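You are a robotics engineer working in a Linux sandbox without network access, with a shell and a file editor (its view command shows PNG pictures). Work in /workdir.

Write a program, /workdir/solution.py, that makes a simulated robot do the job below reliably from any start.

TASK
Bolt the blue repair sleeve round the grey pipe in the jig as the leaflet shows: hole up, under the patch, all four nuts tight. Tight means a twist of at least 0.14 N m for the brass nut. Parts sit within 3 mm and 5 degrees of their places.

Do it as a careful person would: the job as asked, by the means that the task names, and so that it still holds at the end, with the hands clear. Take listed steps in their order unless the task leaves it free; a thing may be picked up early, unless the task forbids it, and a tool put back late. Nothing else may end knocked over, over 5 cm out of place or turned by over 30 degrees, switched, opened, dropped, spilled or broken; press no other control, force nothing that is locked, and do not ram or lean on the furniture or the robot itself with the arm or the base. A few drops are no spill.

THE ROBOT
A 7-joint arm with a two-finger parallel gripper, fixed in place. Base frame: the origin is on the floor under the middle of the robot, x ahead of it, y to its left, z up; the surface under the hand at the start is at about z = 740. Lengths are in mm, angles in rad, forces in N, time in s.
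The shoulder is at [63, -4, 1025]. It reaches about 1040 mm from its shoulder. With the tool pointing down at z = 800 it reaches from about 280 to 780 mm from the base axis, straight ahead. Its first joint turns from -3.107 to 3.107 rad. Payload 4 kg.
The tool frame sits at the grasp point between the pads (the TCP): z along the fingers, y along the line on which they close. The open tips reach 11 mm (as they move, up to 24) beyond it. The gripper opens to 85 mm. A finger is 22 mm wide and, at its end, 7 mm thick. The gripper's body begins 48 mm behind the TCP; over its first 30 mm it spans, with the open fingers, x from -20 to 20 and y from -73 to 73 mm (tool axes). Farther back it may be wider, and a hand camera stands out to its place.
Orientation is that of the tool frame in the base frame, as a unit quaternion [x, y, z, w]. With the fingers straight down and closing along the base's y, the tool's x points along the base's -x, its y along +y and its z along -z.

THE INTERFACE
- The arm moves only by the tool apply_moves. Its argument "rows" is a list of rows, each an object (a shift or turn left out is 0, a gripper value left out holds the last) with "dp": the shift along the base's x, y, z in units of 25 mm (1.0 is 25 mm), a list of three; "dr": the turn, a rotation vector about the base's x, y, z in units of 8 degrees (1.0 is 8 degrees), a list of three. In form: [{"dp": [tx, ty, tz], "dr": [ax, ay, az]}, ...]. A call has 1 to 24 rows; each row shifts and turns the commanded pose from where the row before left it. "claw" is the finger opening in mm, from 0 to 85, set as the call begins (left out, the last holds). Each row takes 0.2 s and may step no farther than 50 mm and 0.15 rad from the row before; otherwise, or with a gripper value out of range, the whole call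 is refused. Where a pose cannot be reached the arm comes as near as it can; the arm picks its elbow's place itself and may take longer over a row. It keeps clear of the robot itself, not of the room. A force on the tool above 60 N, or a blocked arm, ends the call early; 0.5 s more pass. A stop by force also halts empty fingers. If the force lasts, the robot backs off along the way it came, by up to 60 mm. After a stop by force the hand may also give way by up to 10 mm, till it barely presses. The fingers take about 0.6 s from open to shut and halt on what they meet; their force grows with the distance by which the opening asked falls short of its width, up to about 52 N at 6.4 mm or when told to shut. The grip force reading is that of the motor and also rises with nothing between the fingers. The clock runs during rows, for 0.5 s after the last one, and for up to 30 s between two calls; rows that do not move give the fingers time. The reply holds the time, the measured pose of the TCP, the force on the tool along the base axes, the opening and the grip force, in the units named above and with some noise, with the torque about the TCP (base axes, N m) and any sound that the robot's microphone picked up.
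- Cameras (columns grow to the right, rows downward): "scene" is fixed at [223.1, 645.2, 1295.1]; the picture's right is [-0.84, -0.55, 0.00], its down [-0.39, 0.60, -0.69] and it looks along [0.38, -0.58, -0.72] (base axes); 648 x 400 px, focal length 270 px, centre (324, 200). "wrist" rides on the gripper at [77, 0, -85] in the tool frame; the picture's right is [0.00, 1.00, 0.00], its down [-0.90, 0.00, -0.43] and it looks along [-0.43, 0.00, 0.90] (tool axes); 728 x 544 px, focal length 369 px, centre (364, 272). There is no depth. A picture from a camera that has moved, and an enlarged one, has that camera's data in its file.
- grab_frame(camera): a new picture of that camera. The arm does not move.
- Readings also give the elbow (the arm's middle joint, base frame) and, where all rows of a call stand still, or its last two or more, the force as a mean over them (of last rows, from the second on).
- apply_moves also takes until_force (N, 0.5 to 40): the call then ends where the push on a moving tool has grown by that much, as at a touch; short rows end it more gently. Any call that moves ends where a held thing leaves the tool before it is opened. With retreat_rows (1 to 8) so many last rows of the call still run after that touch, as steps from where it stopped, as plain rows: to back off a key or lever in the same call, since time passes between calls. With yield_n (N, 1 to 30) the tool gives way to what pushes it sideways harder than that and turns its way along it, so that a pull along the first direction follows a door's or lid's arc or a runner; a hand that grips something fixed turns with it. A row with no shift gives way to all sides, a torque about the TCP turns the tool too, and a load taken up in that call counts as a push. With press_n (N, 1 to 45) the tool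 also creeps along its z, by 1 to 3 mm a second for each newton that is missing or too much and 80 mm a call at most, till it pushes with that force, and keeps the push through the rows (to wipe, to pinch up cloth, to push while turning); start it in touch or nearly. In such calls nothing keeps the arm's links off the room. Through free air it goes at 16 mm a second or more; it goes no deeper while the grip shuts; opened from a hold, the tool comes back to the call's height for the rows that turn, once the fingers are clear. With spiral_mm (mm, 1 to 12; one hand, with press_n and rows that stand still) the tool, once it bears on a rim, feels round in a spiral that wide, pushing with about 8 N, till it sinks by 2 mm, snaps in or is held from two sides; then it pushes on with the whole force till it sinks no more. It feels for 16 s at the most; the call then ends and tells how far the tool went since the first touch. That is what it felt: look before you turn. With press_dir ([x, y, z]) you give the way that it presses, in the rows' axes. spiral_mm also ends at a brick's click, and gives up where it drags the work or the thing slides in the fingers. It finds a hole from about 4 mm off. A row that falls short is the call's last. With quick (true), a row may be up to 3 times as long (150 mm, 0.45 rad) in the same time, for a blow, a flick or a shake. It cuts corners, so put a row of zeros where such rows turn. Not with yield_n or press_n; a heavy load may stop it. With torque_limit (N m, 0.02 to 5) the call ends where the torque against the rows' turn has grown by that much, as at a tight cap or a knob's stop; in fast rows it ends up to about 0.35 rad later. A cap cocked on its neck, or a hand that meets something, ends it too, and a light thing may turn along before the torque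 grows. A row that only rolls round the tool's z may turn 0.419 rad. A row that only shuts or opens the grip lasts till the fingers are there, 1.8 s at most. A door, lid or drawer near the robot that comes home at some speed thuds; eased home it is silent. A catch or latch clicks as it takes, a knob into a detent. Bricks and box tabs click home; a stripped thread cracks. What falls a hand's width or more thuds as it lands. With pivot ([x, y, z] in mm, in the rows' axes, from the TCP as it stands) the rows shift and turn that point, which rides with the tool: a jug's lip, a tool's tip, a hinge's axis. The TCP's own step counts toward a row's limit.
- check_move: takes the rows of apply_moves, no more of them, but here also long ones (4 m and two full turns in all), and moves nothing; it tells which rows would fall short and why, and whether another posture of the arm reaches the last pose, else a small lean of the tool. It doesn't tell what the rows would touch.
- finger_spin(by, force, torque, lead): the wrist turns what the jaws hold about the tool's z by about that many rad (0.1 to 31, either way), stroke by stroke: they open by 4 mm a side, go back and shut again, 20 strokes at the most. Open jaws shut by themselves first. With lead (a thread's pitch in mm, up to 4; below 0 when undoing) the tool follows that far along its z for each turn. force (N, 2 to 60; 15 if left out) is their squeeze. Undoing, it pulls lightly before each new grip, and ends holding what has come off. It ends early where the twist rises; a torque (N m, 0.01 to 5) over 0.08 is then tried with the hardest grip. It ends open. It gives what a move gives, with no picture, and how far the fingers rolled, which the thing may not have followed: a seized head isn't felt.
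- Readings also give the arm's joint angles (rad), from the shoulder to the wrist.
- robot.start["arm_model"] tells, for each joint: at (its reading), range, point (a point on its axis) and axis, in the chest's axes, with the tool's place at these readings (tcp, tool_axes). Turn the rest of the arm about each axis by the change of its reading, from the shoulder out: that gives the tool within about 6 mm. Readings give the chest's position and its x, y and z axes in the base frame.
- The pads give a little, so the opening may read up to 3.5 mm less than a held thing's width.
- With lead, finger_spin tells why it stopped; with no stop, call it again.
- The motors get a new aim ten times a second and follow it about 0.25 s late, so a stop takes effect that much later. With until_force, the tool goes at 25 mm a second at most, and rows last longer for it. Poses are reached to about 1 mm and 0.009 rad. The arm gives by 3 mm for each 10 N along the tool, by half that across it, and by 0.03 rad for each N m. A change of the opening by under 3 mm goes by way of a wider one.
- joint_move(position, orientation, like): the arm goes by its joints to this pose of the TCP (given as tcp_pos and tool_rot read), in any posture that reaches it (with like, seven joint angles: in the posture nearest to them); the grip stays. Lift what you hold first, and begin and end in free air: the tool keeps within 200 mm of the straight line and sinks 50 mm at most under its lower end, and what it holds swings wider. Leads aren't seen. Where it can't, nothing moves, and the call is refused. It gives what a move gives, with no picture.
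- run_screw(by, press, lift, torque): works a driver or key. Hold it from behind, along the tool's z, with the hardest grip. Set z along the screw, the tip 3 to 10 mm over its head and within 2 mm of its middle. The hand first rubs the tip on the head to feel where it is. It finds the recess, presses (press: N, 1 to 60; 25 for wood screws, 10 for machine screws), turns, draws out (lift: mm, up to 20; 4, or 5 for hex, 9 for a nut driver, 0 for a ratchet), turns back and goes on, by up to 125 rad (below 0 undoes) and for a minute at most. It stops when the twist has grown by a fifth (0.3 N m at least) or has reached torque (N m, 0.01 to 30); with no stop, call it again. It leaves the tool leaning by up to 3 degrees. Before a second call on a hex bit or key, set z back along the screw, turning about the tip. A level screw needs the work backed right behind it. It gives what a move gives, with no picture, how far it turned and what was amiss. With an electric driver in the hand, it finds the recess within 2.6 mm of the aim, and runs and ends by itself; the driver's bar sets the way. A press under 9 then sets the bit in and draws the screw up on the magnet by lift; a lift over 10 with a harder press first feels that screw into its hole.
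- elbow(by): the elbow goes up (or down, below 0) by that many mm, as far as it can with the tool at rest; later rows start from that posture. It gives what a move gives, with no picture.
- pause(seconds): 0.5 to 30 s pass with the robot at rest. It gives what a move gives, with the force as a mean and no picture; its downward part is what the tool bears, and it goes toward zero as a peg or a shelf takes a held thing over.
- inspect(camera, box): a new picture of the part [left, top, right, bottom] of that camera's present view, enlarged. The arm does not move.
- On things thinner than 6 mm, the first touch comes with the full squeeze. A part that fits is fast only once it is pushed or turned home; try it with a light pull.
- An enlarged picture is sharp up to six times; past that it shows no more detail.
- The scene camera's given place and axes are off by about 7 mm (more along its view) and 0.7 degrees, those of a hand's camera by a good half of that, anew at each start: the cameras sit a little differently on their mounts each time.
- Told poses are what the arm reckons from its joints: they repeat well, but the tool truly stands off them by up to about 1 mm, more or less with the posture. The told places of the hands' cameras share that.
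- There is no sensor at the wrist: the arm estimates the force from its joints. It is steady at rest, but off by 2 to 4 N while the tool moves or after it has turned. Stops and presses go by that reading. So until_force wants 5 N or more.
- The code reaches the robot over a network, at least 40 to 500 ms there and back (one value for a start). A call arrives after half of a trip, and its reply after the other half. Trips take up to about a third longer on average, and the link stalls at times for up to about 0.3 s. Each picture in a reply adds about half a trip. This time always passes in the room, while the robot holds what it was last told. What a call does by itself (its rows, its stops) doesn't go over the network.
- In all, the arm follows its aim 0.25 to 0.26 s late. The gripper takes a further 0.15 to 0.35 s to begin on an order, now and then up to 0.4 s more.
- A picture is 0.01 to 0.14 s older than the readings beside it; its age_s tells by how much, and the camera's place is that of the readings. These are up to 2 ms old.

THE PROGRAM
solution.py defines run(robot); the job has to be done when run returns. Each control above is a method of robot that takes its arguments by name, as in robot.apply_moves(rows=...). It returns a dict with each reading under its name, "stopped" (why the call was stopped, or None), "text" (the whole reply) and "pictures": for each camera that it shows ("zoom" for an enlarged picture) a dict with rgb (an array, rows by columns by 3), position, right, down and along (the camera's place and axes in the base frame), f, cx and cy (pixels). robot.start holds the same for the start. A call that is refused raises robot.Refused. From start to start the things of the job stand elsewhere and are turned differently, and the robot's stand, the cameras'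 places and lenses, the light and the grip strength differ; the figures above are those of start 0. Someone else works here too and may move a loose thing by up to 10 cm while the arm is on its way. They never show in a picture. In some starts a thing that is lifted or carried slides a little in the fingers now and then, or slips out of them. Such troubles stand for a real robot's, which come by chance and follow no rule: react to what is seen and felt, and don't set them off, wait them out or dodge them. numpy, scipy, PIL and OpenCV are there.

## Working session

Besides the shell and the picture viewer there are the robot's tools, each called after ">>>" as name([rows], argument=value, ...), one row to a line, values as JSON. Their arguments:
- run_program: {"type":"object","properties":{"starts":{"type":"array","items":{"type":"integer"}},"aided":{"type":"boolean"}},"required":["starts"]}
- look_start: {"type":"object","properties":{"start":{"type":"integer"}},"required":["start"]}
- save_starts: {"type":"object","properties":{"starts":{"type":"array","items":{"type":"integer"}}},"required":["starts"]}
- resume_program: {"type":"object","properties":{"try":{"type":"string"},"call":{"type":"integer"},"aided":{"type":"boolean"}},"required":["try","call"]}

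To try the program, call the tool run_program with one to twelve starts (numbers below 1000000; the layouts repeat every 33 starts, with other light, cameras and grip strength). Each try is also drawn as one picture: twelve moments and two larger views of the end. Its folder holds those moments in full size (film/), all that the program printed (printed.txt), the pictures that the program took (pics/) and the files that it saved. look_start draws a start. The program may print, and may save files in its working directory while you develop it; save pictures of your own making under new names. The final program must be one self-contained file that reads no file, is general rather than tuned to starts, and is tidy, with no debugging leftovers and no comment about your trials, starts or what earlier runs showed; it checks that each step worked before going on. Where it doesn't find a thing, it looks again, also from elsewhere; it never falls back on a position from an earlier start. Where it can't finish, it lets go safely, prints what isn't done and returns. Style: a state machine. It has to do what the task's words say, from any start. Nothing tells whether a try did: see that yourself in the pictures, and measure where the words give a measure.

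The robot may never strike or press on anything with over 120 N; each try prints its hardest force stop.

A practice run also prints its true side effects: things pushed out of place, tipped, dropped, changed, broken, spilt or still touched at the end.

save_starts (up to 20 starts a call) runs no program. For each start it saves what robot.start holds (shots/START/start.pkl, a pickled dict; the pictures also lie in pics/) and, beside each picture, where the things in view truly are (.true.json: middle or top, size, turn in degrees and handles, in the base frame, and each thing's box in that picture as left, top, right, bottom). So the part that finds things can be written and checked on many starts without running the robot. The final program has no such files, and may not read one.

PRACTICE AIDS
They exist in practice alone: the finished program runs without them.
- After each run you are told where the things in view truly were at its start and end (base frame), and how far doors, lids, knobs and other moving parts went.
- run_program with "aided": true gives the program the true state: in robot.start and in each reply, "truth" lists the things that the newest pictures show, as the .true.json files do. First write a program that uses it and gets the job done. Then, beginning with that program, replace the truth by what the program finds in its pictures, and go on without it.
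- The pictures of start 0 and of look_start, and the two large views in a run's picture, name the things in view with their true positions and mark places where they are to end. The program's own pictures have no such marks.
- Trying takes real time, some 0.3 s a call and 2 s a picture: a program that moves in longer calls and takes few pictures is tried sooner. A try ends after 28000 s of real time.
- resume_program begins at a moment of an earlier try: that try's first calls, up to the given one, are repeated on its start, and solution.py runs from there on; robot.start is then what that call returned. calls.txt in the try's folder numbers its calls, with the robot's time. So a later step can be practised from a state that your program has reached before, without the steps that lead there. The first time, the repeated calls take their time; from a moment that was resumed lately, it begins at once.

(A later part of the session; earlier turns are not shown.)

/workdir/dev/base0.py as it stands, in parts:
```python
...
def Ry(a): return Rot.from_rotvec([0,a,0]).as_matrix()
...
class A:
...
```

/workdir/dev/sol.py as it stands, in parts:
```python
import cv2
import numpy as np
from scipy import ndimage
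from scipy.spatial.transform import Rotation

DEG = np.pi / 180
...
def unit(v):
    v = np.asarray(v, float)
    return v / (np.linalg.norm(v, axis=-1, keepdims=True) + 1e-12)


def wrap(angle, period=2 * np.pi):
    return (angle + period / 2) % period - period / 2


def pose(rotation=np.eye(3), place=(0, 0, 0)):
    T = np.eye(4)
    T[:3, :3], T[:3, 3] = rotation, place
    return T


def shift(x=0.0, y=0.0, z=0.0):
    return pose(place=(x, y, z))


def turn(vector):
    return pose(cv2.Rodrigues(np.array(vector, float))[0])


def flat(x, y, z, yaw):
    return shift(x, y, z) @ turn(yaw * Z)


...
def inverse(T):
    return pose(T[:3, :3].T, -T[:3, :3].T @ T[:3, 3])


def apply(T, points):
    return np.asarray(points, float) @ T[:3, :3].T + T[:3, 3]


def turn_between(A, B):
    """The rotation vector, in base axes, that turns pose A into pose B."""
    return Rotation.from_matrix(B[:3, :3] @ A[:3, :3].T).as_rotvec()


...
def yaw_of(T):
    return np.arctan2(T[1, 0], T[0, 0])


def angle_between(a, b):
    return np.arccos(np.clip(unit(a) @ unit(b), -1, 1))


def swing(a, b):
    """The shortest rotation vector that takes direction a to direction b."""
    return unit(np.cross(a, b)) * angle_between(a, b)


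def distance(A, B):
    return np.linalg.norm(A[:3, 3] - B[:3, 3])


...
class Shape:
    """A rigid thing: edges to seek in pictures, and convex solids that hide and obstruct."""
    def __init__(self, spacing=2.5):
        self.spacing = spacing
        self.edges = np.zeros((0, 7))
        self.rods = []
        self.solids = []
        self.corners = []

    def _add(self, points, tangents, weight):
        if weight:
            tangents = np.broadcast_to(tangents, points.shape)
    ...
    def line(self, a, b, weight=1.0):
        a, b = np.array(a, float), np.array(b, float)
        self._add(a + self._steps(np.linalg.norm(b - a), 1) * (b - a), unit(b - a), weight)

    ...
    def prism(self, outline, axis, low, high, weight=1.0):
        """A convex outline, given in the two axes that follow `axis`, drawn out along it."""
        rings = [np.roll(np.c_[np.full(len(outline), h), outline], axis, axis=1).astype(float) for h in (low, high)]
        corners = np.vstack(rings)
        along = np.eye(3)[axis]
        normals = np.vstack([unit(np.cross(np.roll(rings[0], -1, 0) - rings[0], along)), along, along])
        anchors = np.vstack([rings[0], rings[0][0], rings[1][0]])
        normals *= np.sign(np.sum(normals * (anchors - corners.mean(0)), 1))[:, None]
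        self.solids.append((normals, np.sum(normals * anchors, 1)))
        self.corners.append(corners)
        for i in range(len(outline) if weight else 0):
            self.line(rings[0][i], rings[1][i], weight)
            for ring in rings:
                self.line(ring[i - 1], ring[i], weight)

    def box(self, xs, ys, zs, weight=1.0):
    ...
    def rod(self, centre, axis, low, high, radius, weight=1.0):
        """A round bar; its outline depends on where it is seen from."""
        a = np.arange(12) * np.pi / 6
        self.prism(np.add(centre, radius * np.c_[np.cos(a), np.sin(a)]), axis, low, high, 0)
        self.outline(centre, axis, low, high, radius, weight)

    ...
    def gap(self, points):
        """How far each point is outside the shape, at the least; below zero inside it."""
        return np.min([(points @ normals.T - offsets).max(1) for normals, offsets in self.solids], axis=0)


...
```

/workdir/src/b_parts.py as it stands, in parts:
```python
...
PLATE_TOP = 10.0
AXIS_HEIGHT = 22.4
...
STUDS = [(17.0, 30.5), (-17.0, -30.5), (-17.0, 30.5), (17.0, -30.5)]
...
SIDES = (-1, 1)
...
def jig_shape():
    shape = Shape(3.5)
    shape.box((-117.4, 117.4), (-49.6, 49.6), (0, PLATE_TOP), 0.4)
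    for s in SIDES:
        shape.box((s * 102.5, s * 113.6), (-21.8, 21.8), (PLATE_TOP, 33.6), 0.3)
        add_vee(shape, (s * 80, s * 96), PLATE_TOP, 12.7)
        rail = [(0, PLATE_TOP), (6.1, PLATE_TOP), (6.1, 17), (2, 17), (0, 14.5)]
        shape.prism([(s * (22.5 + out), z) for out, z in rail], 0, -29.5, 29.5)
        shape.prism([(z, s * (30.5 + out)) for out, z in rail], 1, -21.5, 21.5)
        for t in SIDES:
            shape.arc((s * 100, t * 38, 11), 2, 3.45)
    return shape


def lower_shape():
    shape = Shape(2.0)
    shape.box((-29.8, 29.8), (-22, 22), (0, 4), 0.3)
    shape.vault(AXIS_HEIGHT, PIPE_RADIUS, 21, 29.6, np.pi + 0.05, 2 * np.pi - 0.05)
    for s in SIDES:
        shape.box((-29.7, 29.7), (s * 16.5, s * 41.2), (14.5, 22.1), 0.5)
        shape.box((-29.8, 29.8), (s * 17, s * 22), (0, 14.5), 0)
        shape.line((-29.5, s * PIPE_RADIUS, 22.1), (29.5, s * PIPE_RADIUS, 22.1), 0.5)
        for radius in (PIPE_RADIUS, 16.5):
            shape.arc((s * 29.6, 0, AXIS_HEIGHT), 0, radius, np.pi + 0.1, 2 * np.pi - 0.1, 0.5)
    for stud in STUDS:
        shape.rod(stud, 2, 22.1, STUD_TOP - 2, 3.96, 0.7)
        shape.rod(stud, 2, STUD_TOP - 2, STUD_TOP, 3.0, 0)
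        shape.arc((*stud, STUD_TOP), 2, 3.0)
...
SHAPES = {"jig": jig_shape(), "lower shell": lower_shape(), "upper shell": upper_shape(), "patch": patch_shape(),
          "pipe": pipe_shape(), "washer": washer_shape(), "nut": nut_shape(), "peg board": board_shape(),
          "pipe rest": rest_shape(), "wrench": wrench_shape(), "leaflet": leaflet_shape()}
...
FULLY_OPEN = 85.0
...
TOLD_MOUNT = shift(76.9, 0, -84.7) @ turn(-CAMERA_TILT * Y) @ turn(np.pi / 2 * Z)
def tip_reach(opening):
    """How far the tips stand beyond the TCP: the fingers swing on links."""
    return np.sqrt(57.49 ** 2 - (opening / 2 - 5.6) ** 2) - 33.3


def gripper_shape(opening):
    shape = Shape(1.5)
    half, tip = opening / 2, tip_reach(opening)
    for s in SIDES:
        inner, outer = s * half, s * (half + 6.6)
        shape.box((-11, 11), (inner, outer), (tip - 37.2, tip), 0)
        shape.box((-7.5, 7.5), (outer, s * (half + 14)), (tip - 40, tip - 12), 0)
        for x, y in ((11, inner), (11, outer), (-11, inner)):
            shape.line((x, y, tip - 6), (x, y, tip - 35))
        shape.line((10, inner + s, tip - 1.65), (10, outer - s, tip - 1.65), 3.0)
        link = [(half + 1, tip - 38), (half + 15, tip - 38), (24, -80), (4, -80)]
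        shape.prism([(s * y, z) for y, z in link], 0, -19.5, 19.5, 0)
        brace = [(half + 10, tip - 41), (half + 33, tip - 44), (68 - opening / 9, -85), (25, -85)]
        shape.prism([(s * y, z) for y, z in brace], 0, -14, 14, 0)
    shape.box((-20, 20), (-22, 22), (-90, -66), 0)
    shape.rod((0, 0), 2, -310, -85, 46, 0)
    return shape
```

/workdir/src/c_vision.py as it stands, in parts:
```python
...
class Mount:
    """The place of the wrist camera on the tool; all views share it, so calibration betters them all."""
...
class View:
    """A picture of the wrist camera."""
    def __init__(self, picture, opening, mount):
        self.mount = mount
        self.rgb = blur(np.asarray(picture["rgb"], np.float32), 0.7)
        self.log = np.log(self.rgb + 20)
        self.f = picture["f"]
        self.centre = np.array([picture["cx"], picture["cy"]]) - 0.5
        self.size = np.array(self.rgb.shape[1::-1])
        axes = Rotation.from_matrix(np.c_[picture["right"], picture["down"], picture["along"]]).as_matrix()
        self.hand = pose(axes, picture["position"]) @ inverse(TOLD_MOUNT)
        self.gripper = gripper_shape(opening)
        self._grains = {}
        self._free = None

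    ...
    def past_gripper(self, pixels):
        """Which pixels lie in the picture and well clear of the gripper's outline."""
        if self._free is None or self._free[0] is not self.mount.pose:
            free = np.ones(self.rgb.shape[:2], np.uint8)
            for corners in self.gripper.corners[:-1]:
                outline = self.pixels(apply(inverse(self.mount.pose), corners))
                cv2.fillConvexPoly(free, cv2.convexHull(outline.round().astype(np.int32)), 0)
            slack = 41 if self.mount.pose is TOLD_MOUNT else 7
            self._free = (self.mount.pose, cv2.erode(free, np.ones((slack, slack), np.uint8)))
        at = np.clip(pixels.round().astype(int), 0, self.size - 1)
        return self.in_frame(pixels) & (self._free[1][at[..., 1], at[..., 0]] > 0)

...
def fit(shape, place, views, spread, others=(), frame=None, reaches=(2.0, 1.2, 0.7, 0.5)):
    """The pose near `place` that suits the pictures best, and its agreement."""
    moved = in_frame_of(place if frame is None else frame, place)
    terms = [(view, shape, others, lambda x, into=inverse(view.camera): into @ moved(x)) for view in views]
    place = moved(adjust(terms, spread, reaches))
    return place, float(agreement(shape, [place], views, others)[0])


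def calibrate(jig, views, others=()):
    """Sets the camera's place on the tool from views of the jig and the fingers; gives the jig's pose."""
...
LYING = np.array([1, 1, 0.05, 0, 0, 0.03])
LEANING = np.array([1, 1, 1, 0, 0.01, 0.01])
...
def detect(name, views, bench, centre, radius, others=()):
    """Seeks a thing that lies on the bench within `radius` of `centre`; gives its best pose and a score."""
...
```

```bash
cd /workdir && python3 - <<'E'
import re
p='src/a_geometry.py'; s=open(p).read()
s=s.replace("""import cv2
import numpy as np
from scipy import ndimage
""","""from functools import lru_cache

import cv2
import numpy as np
""")
s=s.replace("""        self.corners = []

""","""        self.corners = []
        self.wire = np.zeros((0, 3))

""")
s=s.replace("""        for i in range(len(outline) if weight else 0):
            self.line(rings[0][i], rings[1][i], weight)
            for ring in rings:
                self.line(ring[i - 1], ring[i], weight)
""","""        wire = [self.wire, corners]
        for i in range(len(outline)):
            for a, b in [(rings[0][i], rings[1][i])] + [(ring[i - 1], ring[i]) for ring in rings]:
                self.line(a, b, weight)
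                wire.append(np.linspace(a, b, int(np.linalg.norm(b - a) / 5) + 2)[1:-1])
        self.wire = np.vstack(wire)
""")
s+='''
    def nearest(self, points, limit):
        """The least gap to any of the points, or the limit if that is less."""
        near = ((points > self.wire.min(0) - limit) & (points < self.wire.max(0) + limit)).all(1)
        return min(self.gap(points[near]).min(), limit) if near.any() else limit


def clearance(movers, others, limit):
    """The least gap between two lists of (shape, pose), or the limit if that is less."""
    least = limit
    for shape, place in movers:
        for other, there in others:
            into = inverse(there) @ place
            least = min(least, other.nearest(apply(into, shape.wire), limit),
                        shape.nearest(apply(inverse(into), other.wire), limit))
    return least
'''
open(p,'w').write(s)
p='src/b_parts.py'; s=open(p).read()
s=s.replace('''def gripper_shape(opening):
    shape''','''@lru_cache(maxsize=None)
def gripper_shape(opening):
    shape''')
s=s.replace('''    shape.rod((0, 0), 2, -310, -85, 46, 0)
    return shape''','''    return shape


def wrist_shape():
    """The gripper's body and the camera on it."""
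    shape = Shape()
    shape.rod((0, 0), 2, -350, -85, 48, 0)
    shape.box((40, 105), (-48, 48), (-130, -70), 0)
    return shape


WRIST = wrist_shape()


def hand_at(tool, opening):
    return [(gripper_shape(round(opening)), tool), (WRIST, tool)]''')
open(p,'w').write(s)
p='src/c_vision.py'; s=open(p).read()
s=s.replace("self.gripper.corners[:-1]","self.gripper.corners").replace("self.gripper = gripper_shape(opening)","self.gripper = gripper_shape(round(opening, 1))")
open(p,'w').write(s)
E
cat > src/d_arm.py <<'E'


# ---------------------------------------------------------------- the arm

class Trouble(Exception):
    """A step did not work."""


def pointing(heading, lean=(0, 0, 0), place=(0, 0, 0)):
    """A tool pose: fingers down and the camera toward the heading, then turned by the rotation vector `lean`."""
    return shift(*place) @ turn(lean) @ turn(heading * Z) @ turn(np.pi * X)


def lean_of(tool):
    return swing(-Z, tool[:3, 2])


def heading_of(tool):
    return yaw_of(turn(-lean_of(tool)) @ tool)


def raised(place, height):
    return shift(z=height) @ place


class Arm:
    """Moves the tool, and takes the wrist camera's pictures. Poses are those that the pictures go by."""

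    def __init__(self, robot):
        self.robot = robot
        self.reading = robot.start
        self.mount = Mount()
        self.bias = np.zeros(3)
        self.looks = 0
        self.aim = self.tool
        model = robot.start["arm_model"]
        column, shoulder, _, elbow, _, wrist, _ = np.array(model["point"])
        self.shoulder = np.add(robot.start["chest position"], [*column[:2], shoulder[2]])
        self.upper_arm, self.forearm, self.hand = np.linalg.norm(np.diff([shoulder, elbow, wrist, model["tcp"]], axis=0), axis=1)

    @property
    def tool(self):
        return pose(Rotation.from_quat(self.reading["tool_rot"]).as_matrix(), self.reading["tcp_pos"] + self.bias)

    @property
    def opening(self):
        return float(np.clip(self.reading["gripper_width"], 0, 86))

    def to_wrist(self, tool):
        return tool[:3, 3] - self.hand * tool[:3, 2] - self.shoulder

    def roll(self, tool):
        """About the angle of the last joint."""
        way = self.to_wrist(tool)
        return wrap(heading_of(tool) - np.arctan2(way[1], way[0]))

    def reaches(self, tool, spare=8.0):
        """Whether the arm gets there with its elbow up and some way to spare."""
        way = self.to_wrist(tool)
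        span = np.linalg.norm(way)
        if not 265 < span < self.upper_arm + self.forearm - spare or np.hypot(*way[:2]) < 180:
            return False
        bend = np.arccos((span ** 2 + self.forearm ** 2 - self.upper_arm ** 2) / (2 * span * self.forearm))
        forearm = apply(turn(bend * unit(np.cross(Z, way))), way)
        return angle_between(forearm, tool[:3, 2]) < 1.95 and abs(self.roll(tool)) < 162 * DEG

    def call(self, control, **arguments):
        """Runs a control that moves the arm its own way."""
        self.reading = getattr(self.robot, control)(**arguments)
        self.aim = self.tool
        return self.reading

    def follow(self, poses, step=40.0, rest=0, **options):
        """Goes straight from pose to pose, `step` mm a row at most; tells whether nothing stopped it."""
        rows, last = [], self.aim
        for target in poses:
            way, twist = target[:3, 3] - last[:3, 3], turn_between(last, target)
            count = int(max(np.linalg.norm(way) / step, np.linalg.norm(twist) / 0.14)) + 1
            rows += [{"dp": (way / count / 25).tolist(), "dr": (twist / count / (8 * DEG)).tolist()}] * count
            last = target
        rows += [{}] * rest
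        for first in range(0, len(rows), 24):
            self.call("apply_moves", rows=rows[first:first + 24], **options)
            if self.reading["stopped"] or "out of reach" in self.reading["text"]:
                return False
        self.aim = last
        return True

    def move(self, *poses, **options):
        if not self.follow(poses, **options):
            raise Trouble(f"the arm stopped ({self.reading['stopped'] or 'out of reach'})")

    def claw(self, opening):
        self.move(rest=3, claw=float(np.clip(opening, 0, FULLY_OPEN)))

    def look(self, points=None, margin=8.0):
        """A picture; with points, the part round them enlarged."""
        if points is None:
            picture = self.robot.grab_frame(camera="wrist")["pictures"]["wrist"]
        else:
            whole = self.robot.start["pictures"]["wrist"]
            size = np.array(whole["rgb"].shape[1::-1])
            seen = apply(inverse(self.tool @ self.mount.pose), points)
            depth = np.maximum(seen[:, 2:], 30)
            pixels = np.vstack([(seen[:, :2] + s * margin) / depth for s in SIDES]) * whole["f"] + size / 2
            half = size * np.clip((np.ptp(pixels, axis=0) / size).max(), 1 / 6, 1) / 2
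            middle = np.clip((pixels.min(0) + pixels.max(0)) / 2, half, size - half)
            box = np.r_[middle - half, middle + half].round().astype(int).tolist()
            picture = self.robot.inspect(camera="wrist", box=box)["pictures"]["zoom"]
        view = View(picture, self.opening, self.mount)
        self.looks += 1
        change = (view.hand[:3, 3] - self.tool[:3, 3]) / min(self.looks, 12)
        self.bias, self.aim = self.bias + change, shift(*change) @ self.aim
        return view

    def sweep(self, start, end, height):
        """Poses that go up to a height, across and down, with the last joint kept within its range."""
        poses = []
        first, last = self.roll(start), self.roll(end)
        count = int(max(distance(start, end) / 35, abs(last - first) / 0.26, np.linalg.norm(lean_of(end) - lean_of(start)) / 0.13)) + 1
        for part in np.linspace(0, 1, count + 1):
            place = (1 - part) * np.maximum(start[:3, 3], [-np.inf, -np.inf, height]) + part * np.maximum(end[:3, 3], [-np.inf, -np.inf, height])
            lean = (1 - part) * lean_of(start) + part * lean_of(end)
            poses.append(pointing((1 - part) * first + part * last - self.roll(pointing(0, lean, place)), lean, place))
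        return poses + [end]
E
cat > dev/hooks.py <<'E'


# ================= dev only
import pickle, time, traceback
np.set_printoptions(precision=2,suppress=True,linewidth=200)
cv2.setNumThreads(1)
LOG=open('log.txt','w')
def log(*a): print(*a,file=LOG,flush=True)
class Rec:
    def __init__(s,r): s.r=r; s.start=r.start; s.Refused=r.Refused; s.calls=[]; s.truth=list(r.start.get('truth',[])); s.n=0
    def __getattr__(s,n):
        f=getattr(s.r,n)
        def g(**kw):
            s.n+=1
            o=f(**kw)
            s.calls.append((n,kw,{k:(v if k!='pictures' else {c:{a:b for a,b in p.items() if a!='rgb'} for c,p in v.items()}) for k,v in o.items()}))
            if o.get('pictures'): s.truth=o.get('truth',[])
            if 'tcp_pos' in o:
                extra={k:v for k,v in o.items() if k not in('stopped','text','clock','tcp_pos','tool_rot','wrist_force','wrist_torque','gripper_width','gripper_force','joint angles','elbow','pictures','truth') and not k.startswith(('joints allow','chest'))}
                log(f'  #{s.n}',n,{k:(len(v) if k=='rows' else v) for k,v in kw.items()},'t',o['clock'],o['tcp_pos'],'F',o['wrist_force'],'T',o['wrist_torque'],'w',o['gripper_width'],o['gripper_force'],o['stopped'] or '',extra or '')
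                if n=='finger_spin' or o['stopped']: log('     TEXT',o['text'].split('clock')[0].replace('\n',' | '))
            else: log(f'  #{s.n}',n,kw.get('box',''))
            return o
        return g
_run=run
def run(robot):
    r=Rec(robot)
    try: _run(r)
    except Exception: log(traceback.format_exc()); print(traceback.format_exc()[-600:])
    pickle.dump(({k:v for k,v in r.start.items() if k!='pictures'},r.calls),open('calls.pkl','wb'))
E
cat > dev/x1.py <<'E'

def viewpoint(arm, target, heading, lean, dist, ray=13*DEG):
    T=pointing(heading,lean)
    return shift(*(np.asarray(target)-apply(T,arm.mount.pose[:3,3]+dist*np.array([-np.sin(ray),0,np.cos(ray)]))))@T
def run(robot):
    arm=Arm(robot); tr={}
    def err(tag): log(tag,'err',arm.tool[:3,3]-arm.aim[:3,3],turn_between(arm.aim,arm.tool)/DEG)
    def fly(T,h=880,**kw): arm.move(*arm.sweep(arm.aim,T,h),rest=1,**kw); err('fly')
    vs=[]
    for i,(x,y,t) in enumerate([(560,60,0),(560,240,5),(560,420,15),(540,600,25)]):
        T=viewpoint(arm,(x,y,740),90*DEG,(t*DEG,-8*DEG,0),400)
        if i==0: arm.call('joint_move',position=T[:3,3].tolist(),orientation=Rotation.from_matrix(T[:3,:3]).as_quat().tolist(),like=[0.1,0.5,0,1.4,0,1.3,1.4])
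        fly(T); vs.append(arm.look())
        for t in robot.truth: tr.setdefault(t['name'],{})[tuple(t['centre'])]=t
    J,sc=detect('jig',vs,740,(560,330),380); log('jig',J[:3,3],sc)
    J=calibrate(J,vs); log('cal',J[:3,3],(inverse(TOLD_MOUNT)@arm.mount.pose)[:3,3])
    cv=[]
    for h in (150,20,-100):
        fly(viewpoint(arm,J[:3,3]+[0,0,15],h*DEG,(0,-8*DEG,0),230,22*DEG)); 
        cv.append(arm.look()); cv.append(arm.look(apply(J,[(x,y,14) for x in (-37,37) for y in (-29,29)])))
    for k in range(2):
        J=calibrate(J,cv+vs[1:3]); e=inverse(TOLD_MOUNT)@arm.mount.pose; log('cal',J[:3,3],yaw_of(J)/DEG,e[:3,3],turn_between(np.eye(4),e)/DEG)
    B=J[2,3]
    def guess(n,z,k=0):
        t=list(tr[n].values())[k]; return flat(*t['centre'][:2],B+z,t['yaw']*DEG)
    def best(cands): return min(cands,key=lambda c:abs(arm.roll(c[0])-80*DEG*0))
    def settle(T):
        for _ in range(3):
            if distance(arm.tool,T)<0.4: break
            arm.aim=arm.tool; arm.move(T,rest=1); err('settle')
    def job(name,P,pinch,width,goals,op=10,squeeze=8,hover=45,drop=0.0,spread=LYING,release=True):
        sh=SHAPES[name]; log('=====',name)
        G=[pinch@turn(a*Z)@shift(z=-tip_reach(width)) for a in (0,np.pi)]
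        _,g=best([(P@g,g) for g in G])
        fly(raised(P@g,70),claw=float(min(85,width+op+20)))
        v=arm.look(apply(P,sh.wire)); P2,sc=fit(sh,P,[v],3*spread); log('fit',P2[:3,3]-P[:3,3],turn_between(P,P2)/DEG,sc); P=P2
        arm.move(raised(P@g,25),rest=1,claw=float(min(85,width+op))); err('pre'); settle(raised(P@g,25))
        ok=arm.follow([P@g],step=5,until_force=12); err('down')
        arm.claw(width-squeeze); err('shut'); H=inverse(arm.tool)@P
        v=arm.look(apply(P,sh.wire))
        arm.move(raised(arm.aim,45),step=15,rest=1)
        v=arm.look(apply(arm.tool@H,sh.wire)); Q,sc=fit(sh,v.hand@H,[v],[1,1,1,.03,.03,.03]); H2=inverse(v.hand)@Q
        log('inhand',H2[:3,3]-H[:3,3],turn_between(H,H2)/DEG,sc,'y',H2[1,3]); H=H2
        T,goal=best([(q@inverse(H),q) for q in goals])
        fly(raised(T,hover),850); settle(raised(T,hover))
        v=arm.look(np.vstack([apply(arm.tool@H,sh.wire),apply(goal,sh.wire)])); Q,sc=fit(sh,v.hand@H,[v],[1,1,1,.03,.03,.03]); H2=inverse(v.hand)@Q
        log('inhand',H2[:3,3]-H[:3,3],turn_between(H,H2)/DEG,sc,'y',H2[1,3])
        ok=arm.follow([raised(T,drop)],step=4,until_force=8); log('placed',ok,arm.tool[:3,3]-T[:3,3]); 
        v=arm.look(apply(goal,sh.wire))
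        if not release: 
            for kw in (dict(by=12,force=15,lead=1.25),dict(by=31,force=15,lead=1.25),dict(by=10,force=30,lead=1.25,torque=0.25)):
                arm.call('finger_spin',**kw); v=arm.look(apply(goal,sh.wire),15); log([t for t in robot.truth if 'nut' in t['name']],arm.tool[:3,3]-T[:3,3],arm.reading['joint angles'])
        else: arm.claw(width+6)
        arm.move(raised(arm.aim,60),step=20,rest=1)
        v=arm.look(apply(goal,sh.wire)); Q,sc=fit(sh,goal,[v],[1,1,1,.03,.03,.03]); log('after',Q[:3,3]-goal[:3,3],turn_between(goal,Q)/DEG,sc)
        return goal
    two=lambda T:[T,T@turn(np.pi*Z)]
    L=J@shift(z=PLATE_TOP); A=L@shift(z=AXIS_HEIGHT)
    job('lower shell',guess('studded lower shell',0),pointing(90*DEG,place=(0,0,8)),59.6,two(L),hover=20)
    job('pipe',guess('holed grey pipe',13.4),pointing(0,place=(53,0,-5)),26.8,two(A),spread=LEANING)
    job('patch',guess('rubber patch',-1.6),pointing(0,place=(0,0,3)),32.5,two(A),op=6,squeeze=4)
    job('upper shell',guess('arched upper shell',0),pointing(0,place=(0,0,10)),76.7,two(A),hover=40)
    for k in range(2):
        job('washer',guess('thick washer',25.6,k),pointing(0,place=(0,0,-1.5)),18.5,two(A@shift(*STUDS[k],20)@turn(np.pi/2*Z)),hover=18,drop=2.5)
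    for k in range(2):
        job('nut',guess('brass nut',25.6,k)@turn(np.pi/2*Z),pointing(0,place=(0,0,2.5)),13,two(A@shift(*STUDS[k],23)@turn(np.pi/2*Z)),hover=15,drop=0,release=False)
    arm.move(raised(arm.aim,60))
E
cat > build.sh <<'E'
#!/bin/bash
# build.sh [dev files...]: dev/sol.py is always the plain concatenation; solution.py gets the dev files appended
cd /workdir; cat src/[a-z]_*.py > dev/sol.py; cat dev/sol.py "$@" > solution.py; python3 -c "import ast;ast.parse(open('solution.py').read())"
E
./build.sh dev/x1.py dev/hooks.py; cd dev; python3 -c "
from tools import *
import base0
print(pointing(90*DEG,(15*DEG,-8*DEG,0))[:3,:3]); print(base0.Ry(-8*DEG)@base0.tool(90*DEG,-15*DEG))
print({k:len(s.wire) for k,s in SHAPES.items()},len(gripper_shape(30).wire),len(WRIST.wire))"
```

```text
[[-0.02  0.99  0.14]
 [ 0.97 -0.02  0.26]
 [ 0.26  0.14 -0.96]]
[[-0.04  0.99  0.13]
 [ 0.97  0.    0.26]
 [ 0.26  0.14 -0.96]]
{'jig': 846, 'lower shell': 1160, 'upper shell': 812, 'patch': 336, 'pipe': 528, 'washer': 24, 'nut': 36, 'peg board': 588, 'pipe rest': 364, 'wrench': 608, 'leaflet': 656} 692 940
```

>>> run_program(starts=[12], aided=true)

```text
start 12: the program ran to its end; ended at 596 s after 192 calls; force stops 0; side effects: none; picture: runs/007_start12/film.png
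truly, at the start (base frame, mm): studded lower shell middle [534.0, 130.0, 766.0], turned 1.0 degrees; holed grey pipe middle [516.0, 480.0, 753.0], turned 178.0 degrees; rubber patch middle [509.0, 543.0, 748.0], turned 72.0 degrees; arched upper shell middle [646.0, 141.0, 750.0], turned -91.0 degrees; thick washer middle [496.0, 373.0, 767.0], turned -96.0 degrees; thick washer middle [492.0, 333.0, 767.0], turned -96.0 degrees; thick washer middle [488.0, 293.0, 767.0], turned -96.0 degrees; thick washer middle [484.0, 253.0, 767.0], turned -96.0 degrees; brass nut middle [456.0, 377.0, 771.0], turned -96.0 degrees; brass nut middle [452.0, 337.0, 771.0], turned -96.0 degrees; brass nut middle [448.0, 297.0, 771.0], turned -96.0 degrees; brass nut middle [444.0, 258.0, 771.0], turned -96.0 degrees; tee socket wrench middle [735.0, 121.0, 808.0], turned -90.0 degrees
truly, at the end (base frame, mm): studded lower shell middle [655.0, 330.0, 776.0], turned -90.0 degrees; holed grey pipe middle [655.0, 330.0, 772.0], turned -90.0 degrees; arched upper shell middle [655.0, 330.0, 782.0], turned -90.0 degrees; thick washer middle [624.0, 347.0, 793.0], turned 180.0 degrees; thick washer middle [686.0, 313.0, 793.0], turned -177.0 degrees; thick washer middle [487.0, 293.0, 767.0], turned -96.0 degrees; thick washer middle [483.0, 253.0, 767.0], turned -96.0 degrees; brass nut middle [624.0, 346.0, 800.0], turned 63.0 degrees; brass nut middle [686.0, 313.0, 800.0], turned 48.0 degrees; brass nut middle [448.0, 297.0, 771.0], turned -96.0 degrees; brass nut middle [444.0, 257.0, 771.0], turned -96.0 degrees; tee socket wrench middle [735.0, 121.0, 808.0], turned -90.0 degrees; sleeve leaflet middle [894.0, 321.0, 873.0], turned -93.0 degrees; wrench block middle [735.0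, 121.0, 760.0], turned -90.0 degrees; peg board middle [470.0, 315.0, 755.0], turned -96.0 degrees; pipe rest middle [660.0, 530.0, 752.0], turned 0.0 degrees
```

```bash
cd /workdir; grep -v "inspect\|grab_frame" runs/007_start12/log.txt | grep -v "apply_moves {'rows': [0-9]*} " | cut -c1-330 | sed 's/apply_moves //; s/  */ /g' | awk 'NR>8' | cut -c1-300 | grep -v "^fly\|^pre"
```

```text
cal [653.28 330.36 739.09] 89.94497120972358 [-4.6 0.63 0.62] [0.19 0.41 0.23]
cal [653.33 330.36 738.71] 89.93349982518201 [-4.58 0.45 0.98] [0.19 0.41 0.24]
===== lower shell
 #19 {'rows': 24, 'claw': 85.0} t 46.2 [550.9, 166.6, 879.8] F [3.6, 0.0, 3.0] T [0.34, 0.42, -0.06] w 85.3 0.2 
 #20 {'rows': 8, 'claw': 85.0} t 48.5 [534.0, 132.2, 835.7] F [2.1, -2.5, 1.8] T [0.64, 0.04, 0.02] w 85.3 0.0 
fit [-1.54 0.24 0.05] [0. 0. 0.02] 0.31741013879575714
 #22 {'rows': 3, 'claw': 69.6} t 50.2 [532.1, 132.3, 790.1] F [2.5, -0.6, 2.5] T [0.39, 0.25, 0.07] w 70.0 0.3 
settle err [0.47 0.17 0.46] [ 0.24 -0.08 0.12]
settle err [ 0.07 -0.33 -0.54] [-0.24 0.08 -0.37]
settle err [0.57 0.17 0.76] [-0.24 0.08 0.2 ]
 #26 {'rows': 6, 'until_force': 12} t 55.3 [532.9, 129.3, 765.6] F [-1.0, -0.1, 0.9] T [0.08, -0.09, 0.05] w 70.4 0.1 
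down err [ 0.07 -0.13 -0.24] [-0.24 0.08 0.2 ]
 #27 {'rows': 3, 'claw': 51.6} t 57.6 [532.8, 129.6, 766.0] F [-2.4, 1.5, 0.4] T [-0.12, -0.25, -0.1] w 59.8 57.7 {'mean force': [-1.91, 0.94, 0.75]}
shut err [-0.03 0.17 0.16] [-0. -0. 0.12]
inhand [ 0.06 0.04 -0.4 ] [ 0.17 0.14 -0. ] 0.613309521341082 y 0.06110109586904855
settle err [ 0.37 -0.41 0.03] [-0.29 -0.25 -0.39]
settle err [-0.63 -0.21 0.33] [-0.06 0.32 0.07]
settle err [-0.53 -0.21 0.53] [-0.06 0.32 0.07]
inhand [-0.03 -0.03 0.06] [-0.01 -0.21 -0.04] 0.6249102837763493 y 0.030314418849684444
 #36 {'rows': 6, 'until_force': 8} t 69.8 [654.0, 329.6, 775.6] F [-0.1, -0.8, -0.2] T [0.12, 0.01, 0.21] w 59.8 57.5 
placed True [ 0.08 -0.06 0.05]
 #38 {'rows': 3, 'claw': 65.6} t 71.7 [654.0, 329.5, 775.9] F [-1.3, -0.4, 0.1] T [0.11, -0.09, 0.09] w 66.0 0.1 {'mean force': [-0.82, -0.42, 0.81]}
after [-0.14 0.22 -0.06] [-0.01 0.11 0.08] 0.6706145086215229
===== pipe
 #41 {'rows': 11, 'claw': 56.8} t 76.5 [463.1, 481.2, 841.7] F [0.8, 0.6, 1.0] T [0.2, 0.26, 0.05] w 57.1 0.0 
fit [-1.99 -0.1 -1.11] [0.01 0.17 0.36] 0.5795603789935903
 #43 {'rows': 3, 'claw': 36.8} t 78.1 [461.7, 480.5, 794.9] F [0.5, -1.4, 1.7] T [0.45, 0.15, 0.03] w 37.1 0.0 
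 #44 {'rows': 6, 'until_force': 12} t 79.9 [462.0, 480.9, 770.3] F [-0.1, 2.2, 2.1] T [-0.34, 0.12, 0.08] w 37.1 0.0 
down err [0.48 0.34 0.23] [0.23 0.05 0.03]
 #45 {'rows': 3, 'claw': 18.8} t 82.1 [461.5, 480.9, 770.3] F [1.1, 3.2, 2.0] T [-0.49, 0.26, 0.0] w 26.5 57.6 {'mean force': [0.59, 2.56, 1.99]}
shut err [-0.02 0.34 0.23] [-0.01 -0.29 0.03]
inhand [ 0.27 -0.05 -0.48] [-0. 0.11 0.2 ] 0.6796758060922028 y 0.32227728768492625
settle err [-0.02 0.5 0.02] [-0.02 -0.33 0.16]
settle err [-0.42 -0.3 0.02] [ 0.14 0.16 -0.01]
settle err [0.48 0. 0.12] [0.14 0.16 0.16]
inhand [ 0.39 -0.1 -0.19] [ 0. -0.09 -0.03] 0.711005173822955 y 0.22156721187320727
 #54 {'rows': 12, 'until_force': 8} t 95.6 [653.9, 276.3, 789.7] F [-2.0, 1.4, -0.6] T [-0.21, -0.37, 0.2] w 26.5 57.0 
placed True [ 0.28 0.07 -0.17]
 #56 {'rows': 3, 'claw': 32.8} t 97.3 [653.9, 276.4, 789.4] F [-0.7, 1.0, -0.7] T [-0.14, -0.16, 0.07] w 33.3 0.0 {'mean force': [-0.98, 1.05, -0.82]}
after [ 0.33 0.38 -0.73] [ 0.3 -0. 0.04] 0.7092736048751617
===== patch
 #59 {'rows': 13, 'claw': 58.5} t 102.5 [510.1, 543.1, 833.5] F [-0.4, -0.5, 0.5] T [0.12, -0.13, 0.1] w 59.2 0.0 
fit [-1.6 0.24 0.01] [-0. 0. -0.16] 0.6178961004941992
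 #61 {'rows': 3, 'claw': 38.5} t 104.5 [508.3, 542.6, 788.6] F [-1.4, 2.4, -0.4] T [-0.19, -0.19, 0.06] w 39.1 0.1 
settle err [ 0.44 0.15 -0.13] [ 0.02 -0.41 0.09]
settle err [-0.16 0.15 -0.03] [ 0.09 0.07 -0.48]
 #64 {'rows': 6, 'until_force': 12} t 108.5 [507.2, 542.4, 762.4] F [-1.1, 2.0, 1.1] T [-0.37, -0.2, 0.11] w 39.1 0.2 
down err [-0.56 -0.05 -1.13] [ 0.09 0.07 -0.48]
 #65 {'rows': 3, 'claw': 28.5} t 110.3 [507.5, 542.4, 763.0] F [-0.7, 0.6, 0.9] T [-0.18, -0.14, 0.09] w 31.3 15.8 {'mean force': [-0.71, 1.02, 1.22]}
shut err [-0.26 -0.05 -0.53] [ 0.19 0.13 -0.48]
inhand [-0.46 -0.28 -0.13] [-0.19 -0.63 0.37] 0.7260342548201736 y 0.037554984198266084
settle err [-0.13 -0.01 -0.45] [0.29 0.03 0.1 ]
settle err [-0.23 -0.01 -0.55] [0.29 0.03 0.1 ]
settle err [ 0.67 -0.01 0.35] [-0.52 -0.29 0.1 ]
inhand [-0.15 -0.02 0.15] [-0.3 -0.11 0.01] 0.6756760879434575 y 0.013705117517474719
 #74 {'rows': 12, 'until_force': 8} t 122.0 [654.2, 329.4, 797.9] F [0.8, -3.7, 2.2] T [0.66, 0.17, 0.1] w 31.3 15.3 
placed True [ 0.36 -0.21 1.03]
 #76 {'rows': 3, 'claw': 38.5} t 123.9 [654.1, 329.5, 797.8] F [0.3, -3.7, 1.7] T [0.68, 0.13, 0.11] w 38.4 0.1 {'mean force': [0.59, -3.8, 1.93]}
after [-0.07 0.35 -1.28] [ 0.03 0.4 -0.07] 0.678329208799506
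===== upper shell
 #79 {'rows': 10, 'claw': 85.0} t 128.5 [647.1, 140.4, 833.9] F [-0.5, -4.5, 3.0] T [0.65, 0.04, 0.02] w 85.3 0.1 
fit [-1.52 0.85 -0.02] [ 0. 0. -0.26] 0.6700684833868258
 #81 {'rows': 3, 'claw': 85.0} t 130.1 [645.9, 141.2, 788.8] F [1.2, -3.3, 2.9] T [0.44, 0.23, -0.01] w 85.3 0.1 
settle err [-0.46 -0.59 0.3 ] [-0.33 -0.16 -0.2 ]
settle err [-0.06 0.21 0.4 ] [ 0.41 0.08 -0.2 ]
settle err [ 0.24 0.11 -0.9 ] [-0.16 0.33 -0.2 ]
 #85 {'rows': 6, 'until_force': 12} t 135.1 [645.0, 141.5, 761.9] F [-0.9, 0.3, 1.6] T [0.04, -0.13, 0.24] w 85.3 0.1 
down err [ 0.14 0.41 -1. ] [-0.16 0.33 -0.2 ]
 #86 {'rows': 3, 'claw': 68.7} t 137.4 [644.8, 141.4, 762.3] F [-0.2, -0.9, 0.6] T [0.22, -0.02, 0.07] w 76.2 57.6 {'mean force': [-0.97, 0.14, 1.41]}
shut err [-0.06 0.31 -0.6 ] [-0.08 0.24 -0.04]
inhand [ 0.32 -0.13 0.06] [0.13 0.09 0.01] 0.7035973905293937 y 0.03700739289399735
settle err [-0.6 -0.33 0.21] [-0.15 0.05 0.18]
settle err [ 0.9 -0.23 -0.19] [ 0.34 -0.11 -0.3 ]
settle err [-0.8 -0.43 -0.79] [-0.23 0.13 0.18]
inhand [ 0.02 -0.01 -0. ] [0.03 0.01 0.01] 0.6859549633007617 y 0.02680857536313397
 #95 {'rows': 11, 'until_force': 8} t 148.6 [653.0, 329.5, 794.4] F [0.1, -0.4, 1.6] T [0.09, 0.13, 0.11] w 76.2 57.2 
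placed True [-0.69 -0.13 -0.37]
 #97 {'rows': 3, 'claw': 82.7} t 150.5 [653.0, 329.6, 794.5] F [1.0, -0.8, 0.9] T [0.09, 0.33, 0.04] w 83.3 0.1 {'mean force': [0.7, -0.91, 1.3]}
after [-0.65 0.28 -0.53] [0.08 0.16 0.16] 0.5555557900924555
===== washer
 #100 {'rows': 8, 'claw': 48.5} t 154.7 [495.0, 372.6, 857.2] F [0.6, -1.1, -0.8] T [0.16, 0.2, 0.0] w 48.3 0.1 
fit [-1.34 -0.34 0. ] [ 0. 0. -0.] 0.6675774663285016
 #102 {'rows': 3, 'claw': 28.5} t 156.2 [494.0, 371.3, 811.5] F [0.8, -0.5, 0.4] T [0.09, 0.23, 0.02] w 28.6 0.0 
settle err [0.27 0.7 0.94] [0.25 0.07 0.32]
settle err [ 0.17 0.2 -0.36] [-0.14 0.33 -0.16]
settle err [-0.73 -0.5 -0.06] [ 0.07 -0.25 -0.16]
 #106 {'rows': 6, 'until_force': 12} t 161.2 [494.6, 371.4, 787.3] F [0.6, -0.5, 1.8] T [0.08, -0.01, 0.21] w 28.6 0.0 
down err [-0.43 -0.5 0.14] [ 0.07 -0.25 -0.32]
 #107 {'rows': 3, 'claw': 10.5} t 163.1 [494.4, 371.3, 787.0] F [1.3, 0.1, 1.9] T [0.03, 0.1, 0.19] w 18.7 43.0 {'mean force': [1.03, -0.11, 2.08]}
shut err [-0.63 -0.6 -0.16] [ 0.07 -0.25 0.32]
inhand [-0.02 -0.45 -0.55] [1.47 0.04 0. ] 0.49448786576190396 y 0.024620961007428832
settle err [0.2 0.19 0.55] [-0.24 -0.05 0.09]
settle err [0.3 0.19 0.75] [-0.24 -0.05 0.09]
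settle err [-0.4 -0.01 -0.95] [0.45 0.18 0.08]
inhand [ 0.19 -0.03 -0.29] [0.73 0.06 0. ] 0.6102230818430325 y -0.003024600335663763
 #116 {'rows': 4, 'until_force': 8} t 173.8 [622.2, 347.3, 815.1] F [-0.6, -1.0, -0.5] T [0.1, 0.1, 0.18] w 18.7 42.6 
placed True [-0.39 0. 1.88]
 #118 {'rows': 3, 'claw': 24.5} t 175.7 [622.2, 347.2, 814.9] F [0.0, -0.9, 0.2] T [0.1, 0.16, 0.13] w 24.8 0.0 {'mean force': [-0.09, -0.91, -0.25]}
after [-0.45 0.2 0.47] [ 0.49 -0.07 -0. ] 0.5233597213058425
===== washer
 #121 {'rows': 15, 'claw': 48.5} t 181.3 [492.4, 331.8, 856.4] F [-1.2, -2.2, -1.0] T [0.24, 0.12, 0.09] w 49.0 0.2 
fit [-1.45 0.03 0.02] [-0. 0. -0.] 0.656309396450086
 #123 {'rows': 3, 'claw': 28.5} t 182.9 [490.9, 331.5, 811.5] F [-1.4, 0.5, -0.7] T [-0.24, 0.08, 0.1] w 28.9 0.0 
settle err [ 0.63 0.15 -0.36] [-0.14 0.33 0. ]
settle err [ 0.13 -0.35 0.44] [-0.02 -0.32 0. ]
settle err [-0.77 0.25 0.24] [0.33 0.14 0. ]
 #127 {'rows': 6, 'until_force': 12} t 187.9 [490.4, 332.6, 786.1] F [-1.0, 0.6, 0.5] T [0.02, -0.14, 0.16] w 28.9 0.1 
down err [-0.57 0.35 -1.06] [0.26 0.23 0. ]
 #128 {'rows': 3, 'claw': 10.5} t 189.5 [490.5, 332.5, 787.3] F [-1.0, 0.1, -0.5] T [0.11, -0.14, 0.05] w 18.7 41.7 {'mean force': [-0.97, 0.19, -0.61]}
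shut err [-0.47 0.25 0.14] [0.26 0.23 0. ]
inhand [ 0.08 -0.56 -0.57] [2.16 0.17 0.01] 0.4952002377632978 y 0.03018200699591489
settle err [-0.24 -0.52 -0.89] [-0.05 0.28 -0.29]
settle err [0.46 0.08 0.61] [-0.05 0.17 0.17]
settle err [-0.24 0.68 -1.19] [-0.05 -0.06 -0.29]
inhand [ 0.09 -0.04 -0.16] [0.81 0.08 0. ] 0.581119601030817 y -0.010723749824421702
 #137 {'rows': 4, 'until_force': 8} t 200.3 [684.1, 313.7, 815.9] F [-0.1, -1.0, 2.9] T [0.11, -0.1, 0.24] w 18.7 41.6 
placed True [-0.31 0.38 2.49]
 #139 {'rows': 3, 'claw': 24.5} t 202.2 [684.2, 313.7, 816.2] F [-0.3, -0.8, 3.5] T [0.07, -0.12, 0.19] w 24.8 0.0 {'mean force': [-0.1, -0.26, 3.37]}
after [-0.35 0.3 -0.58] [-0.09 -0.32 0. ] 0.5678513709338253
===== nut
 #142 {'rows': 10, 'claw': 43.0} t 206.8 [456.0, 376.8, 861.2] F [-2.0, -1.4, 1.0] T [0.23, -0.25, -0.12] w 42.8 0.0 
fit [ 0.08 -0.08 0.02] [ 0. -0. -0.25] 0.22142869639250792
 #144 {'rows': 3, 'claw': 23.0} t 208.4 [455.5, 376.1, 816.3] F [0.1, -0.5, 1.7] T [-0.01, 0.02, 0.06] w 22.8 0.1 
settle err [0.59 0.71 0.21] [ 0.24 0.22 -0.4 ]
settle err [-0.71 -0.39 -0.49] [-0.01 -0.23 0.18]
settle err [0.79 0.01 0.01] [-0.32 0.36 0.07]
 #148 {'rows': 6, 'until_force': 12} t 213.5 [457.5, 376.2, 791.3] F [0.1, 0.9, 0.5] T [-0.25, 0.04, -0.01] w 22.8 0.0 
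down err [0.99 0.11 0.11] [-0.32 0.36 0.07]
 #149 {'rows': 3, 'claw': 5.0} t 215.3 [457.5, 376.2, 791.2] F [-0.5, 0.2, 0.1] T [-0.11, -0.07, 0.0] w 12.9 38.8 {'mean force': [-0.25, 0.32, 0.23]}
shut err [0.99 0.11 0.01] [-0.32 0.36 0.07]
inhand [-0.7 -0.04 -1.18] [-0.16 -0.28 -0.24] 0.6696106245108118 y 0.009821490546471523
settle err [0.06 0.34 0.12] [ 0.2 0.3 -0.11]
inhand [-0.03 0.02 0.02] [-0.06 -0.01 -0. ] 0.7240230255380508 y 0.02521753632271384
 #156 {'rows': 4, 'until_force': 8} t 222.8 [625.3, 346.8, 826.8] F [0.6, 1.0, 1.7] T [-0.17, -0.21, 0.06] w 12.9 38.8 stopped in row 4: the force on the tool changed by as much as was asked; the commanded pose now lies on the row's line, as far along as the tool got {'stopped in row 4': "the force 
 TEXT 
placed False [0.45 0.12 6.97]
 #158 finger_spin {'by': 12, 'force': 15, 'lead': 1.25} t 282.1 [623.5, 347.6, 824.1] F [0.7, -0.5, 1.6] T [0.13, 0.15, 0.07] w 20.7 0.1 {'mean force': [0.75, -1.05, 1.41], 'fingers rolled': 12.008, 'strokes': 6}
 TEXT 
[{'name': 'brass nut', 'centre': [624.0, 348.0, 804.0], 'size': [13.0, 15.0, 10.0], 'yaw': -58.0, 'tilt': 0, 'foot_top_z': [799.0, 809.0]}, {'name': 'brass nut', 'centre': [452.0, 337.0, 771.0], 'size': [13.0, 15.0, 10.0], 'yaw': -96.0, 'tilt': 0, 'foot_top_z': [766.0, 776.0]}, {'name': 'brass nut',
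 #160 finger_spin {'by': 31, 'force': 15, 'lead': 1.25} t 344.0 [623.4, 347.2, 821.5] F [-1.3, -1.8, 0.4] T [0.05, 0.06, 0.0] w 20.1 0.0 {'mean force': [-1.04, -1.53, 0.68], 'fingers rolled': 15.533, 'strokes': 6}
 TEXT 
[{'name': 'brass nut', 'centre': [624.0, 347.0, 801.0], 'size': [13.0, 15.0, 10.0], 'yaw': 132.0, 'tilt': 0, 'foot_top_z': [796.0, 806.0]}, {'name': 'brass nut', 'centre': [452.0, 337.0, 771.0], 'size': [13.0, 15.0, 10.0], 'yaw': -96.0, 'tilt': 0, 'foot_top_z': [766.0, 776.0]}, {'name': 'brass nut',
 #162 finger_spin {'by': 10, 'force': 30, 'lead': 1.25, 'torque': 0.25} t 396.0 [623.8, 347.2, 820.1] F [-0.9, -0.3, 0.1] T [-0.05, -0.19, -0.04] w 20.1 0.0 the twist at the wrist rose to the torque asked for {'mean force': [-1.22, -1.22, 0.31], 'fingers rolled': 6.981, 'strokes': 5}
 TEXT 
[{'name': 'brass nut', 'centre': [624.0, 347.0, 800.0], 'size': [13.0, 15.0, 10.0], 'yaw': 63.0, 'tilt': 0, 'foot_top_z': [795.0, 805.0]}, {'name': 'brass nut', 'centre': [452.0, 337.0, 771.0], 'size': [13.0, 15.0, 10.0], 'yaw': -96.0, 'tilt': 0, 'foot_top_z': [766.0, 776.0]}, {'name': 'brass nut', 
after [ 0.4 -0.21 0.57] [-0.54 0.65 -0.76] 0.24530138213127356
===== nut
 #166 {'rows': 11, 'claw': 43.0} t 401.4 [452.4, 335.8, 861.0] F [0.6, -0.3, 1.1] T [0.08, 0.11, -0.06] w 42.8 0.1 
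fit [ 0.83 -0.52 0. ] [ 0. -0. -0.73] 0.211782262116938
 #168 {'rows': 3, 'claw': 23.0} t 402.9 [453.1, 335.1, 816.2] F [1.7, -0.5, 2.8] T [0.02, 0.17, 0.21] w 22.8 0.0 
settle err [0.3 0.27 0.29] [ 0.11 -0.01 -0.38]
settle err [0.3 0.27 0.19] [ 0.11 -0.01 0.07]
settle err [-0.2 -0.53 -0.91] [-0.34 0.13 0.07]
 #172 {'rows': 6, 'until_force': 12} t 408.0 [452.7, 335.6, 790.3] F [-1.6, 1.3, -0.6] T [-0.11, -0.26, -0.13] w 22.8 0.1 
down err [-0.6 -0.13 -0.91] [-0.33 0.25 0.07]
 #173 {'rows': 3, 'claw': 5.0} t 409.8 [452.7, 335.5, 790.5] F [-0.3, 0.8, -1.1] T [-0.06, -0.17, -0.17] w 12.9 36.1 {'mean force': [-0.56, 0.98, -0.96]}
shut err [-0.6 -0.23 -0.71] [-0.34 0.13 0.07]
inhand [ 0.16 0.21 -0.32] [ 0.22 -0.73 -0.22] 0.08977807299093798 y -0.23962807473469638
settle err [-0.13 1.03 -0.25] [-0.23 -0.16 0.1 ]
settle err [-0.63 -0.27 -0.05] [0. 0.3 0.1]
settle err [0.37 0.03 0.75] [ 0.46 0.06 -0.47]
inhand [-0.24 0.01 0.2 ] [ 0.24 -0.57 0.62] 0.09849534158675201 y -0.23172517016473648
 #182 {'rows': 4, 'until_force': 8} t 419.6 [684.7, 312.4, 826.4] F [-1.3, -2.1, 6.1] T [0.16, -0.18, 0.1] w 12.9 36.7 
placed True [ 1.47 -0.16 6.45]
 #184 finger_spin {'by': 12, 'force': 15, 'lead': 1.25} t 477.0 [684.0, 312.0, 824.9] F [-2.6, -1.4, -0.4] T [0.38, -0.29, 0.18] w 20.7 0.0 {'mean force': [-2.6, -1.43, -0.02], 'fingers rolled': 12.008, 'strokes': 6}
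 TEXT 
[{'name': 'brass nut', 'centre': [625.0, 347.0, 800.0], 'size': [13.0, 15.0, 10.0], 'yaw': 62.0, 'tilt': 0, 'foot_top_z': [795.0, 805.0]}, {'name': 'brass nut', 'centre': [686.0, 312.0, 804.0], 'size': [13.0, 15.0, 10.0], 'yaw': -58.0, 'tilt': 0, 'foot_top_z': [799.0, 809.0]}, {'name': 'brass nut', 
 #186 finger_spin {'by': 31, 'force': 15, 'lead': 1.25} t 541.2 [683.6, 312.1, 824.5] F [-1.9, -2.2, -0.2] T [0.21, -0.06, 0.05] w 20.1 0.0 {'mean force': [-1.18, -2.12, -0.1], 'fingers rolled': 15.533, 'strokes': 6}
 TEXT 
[{'name': 'brass nut', 'centre': [625.0, 347.0, 800.0], 'size': [13.0, 15.0, 10.0], 'yaw': 62.0, 'tilt': 0, 'foot_top_z': [795.0, 805.0]}, {'name': 'brass nut', 'centre': [685.0, 312.0, 801.0], 'size': [13.0, 15.0, 10.0], 'yaw': 132.0, 'tilt': 0, 'foot_top_z': [796.0, 806.0]}, {'name': 'brass nut', 
 #188 finger_spin {'by': 10, 'force': 30, 'lead': 1.25, 'torque': 0.25} t 592.7 [684.1, 312.0, 823.1] F [0.5, -1.7, -1.4] T [0.26, 0.03, 0.0] w 20.1 0.0 the twist at the wrist rose to the torque asked for {'mean force': [0.45, -0.58, -1.52], 'fingers rolled': 7.418, 'strokes': 5}
 TEXT 
[{'name': 'brass nut', 'centre': [624.0, 346.0, 800.0], 'size': [13.0, 15.0, 10.0], 'yaw': 63.0, 'tilt': 0, 'foot_top_z': [795.0, 805.0]}, {'name': 'brass nut', 'centre': [686.0, 313.0, 800.0], 'size': [13.0, 15.0, 10.0], 'yaw': 48.0, 'tilt': 0, 'foot_top_z': [795.0, 805.0]}, {'name': 'brass nut', '
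after [0.62 0.01 0.32] [ 0.42 1.07 -0.42] 0.2699332205989573
```

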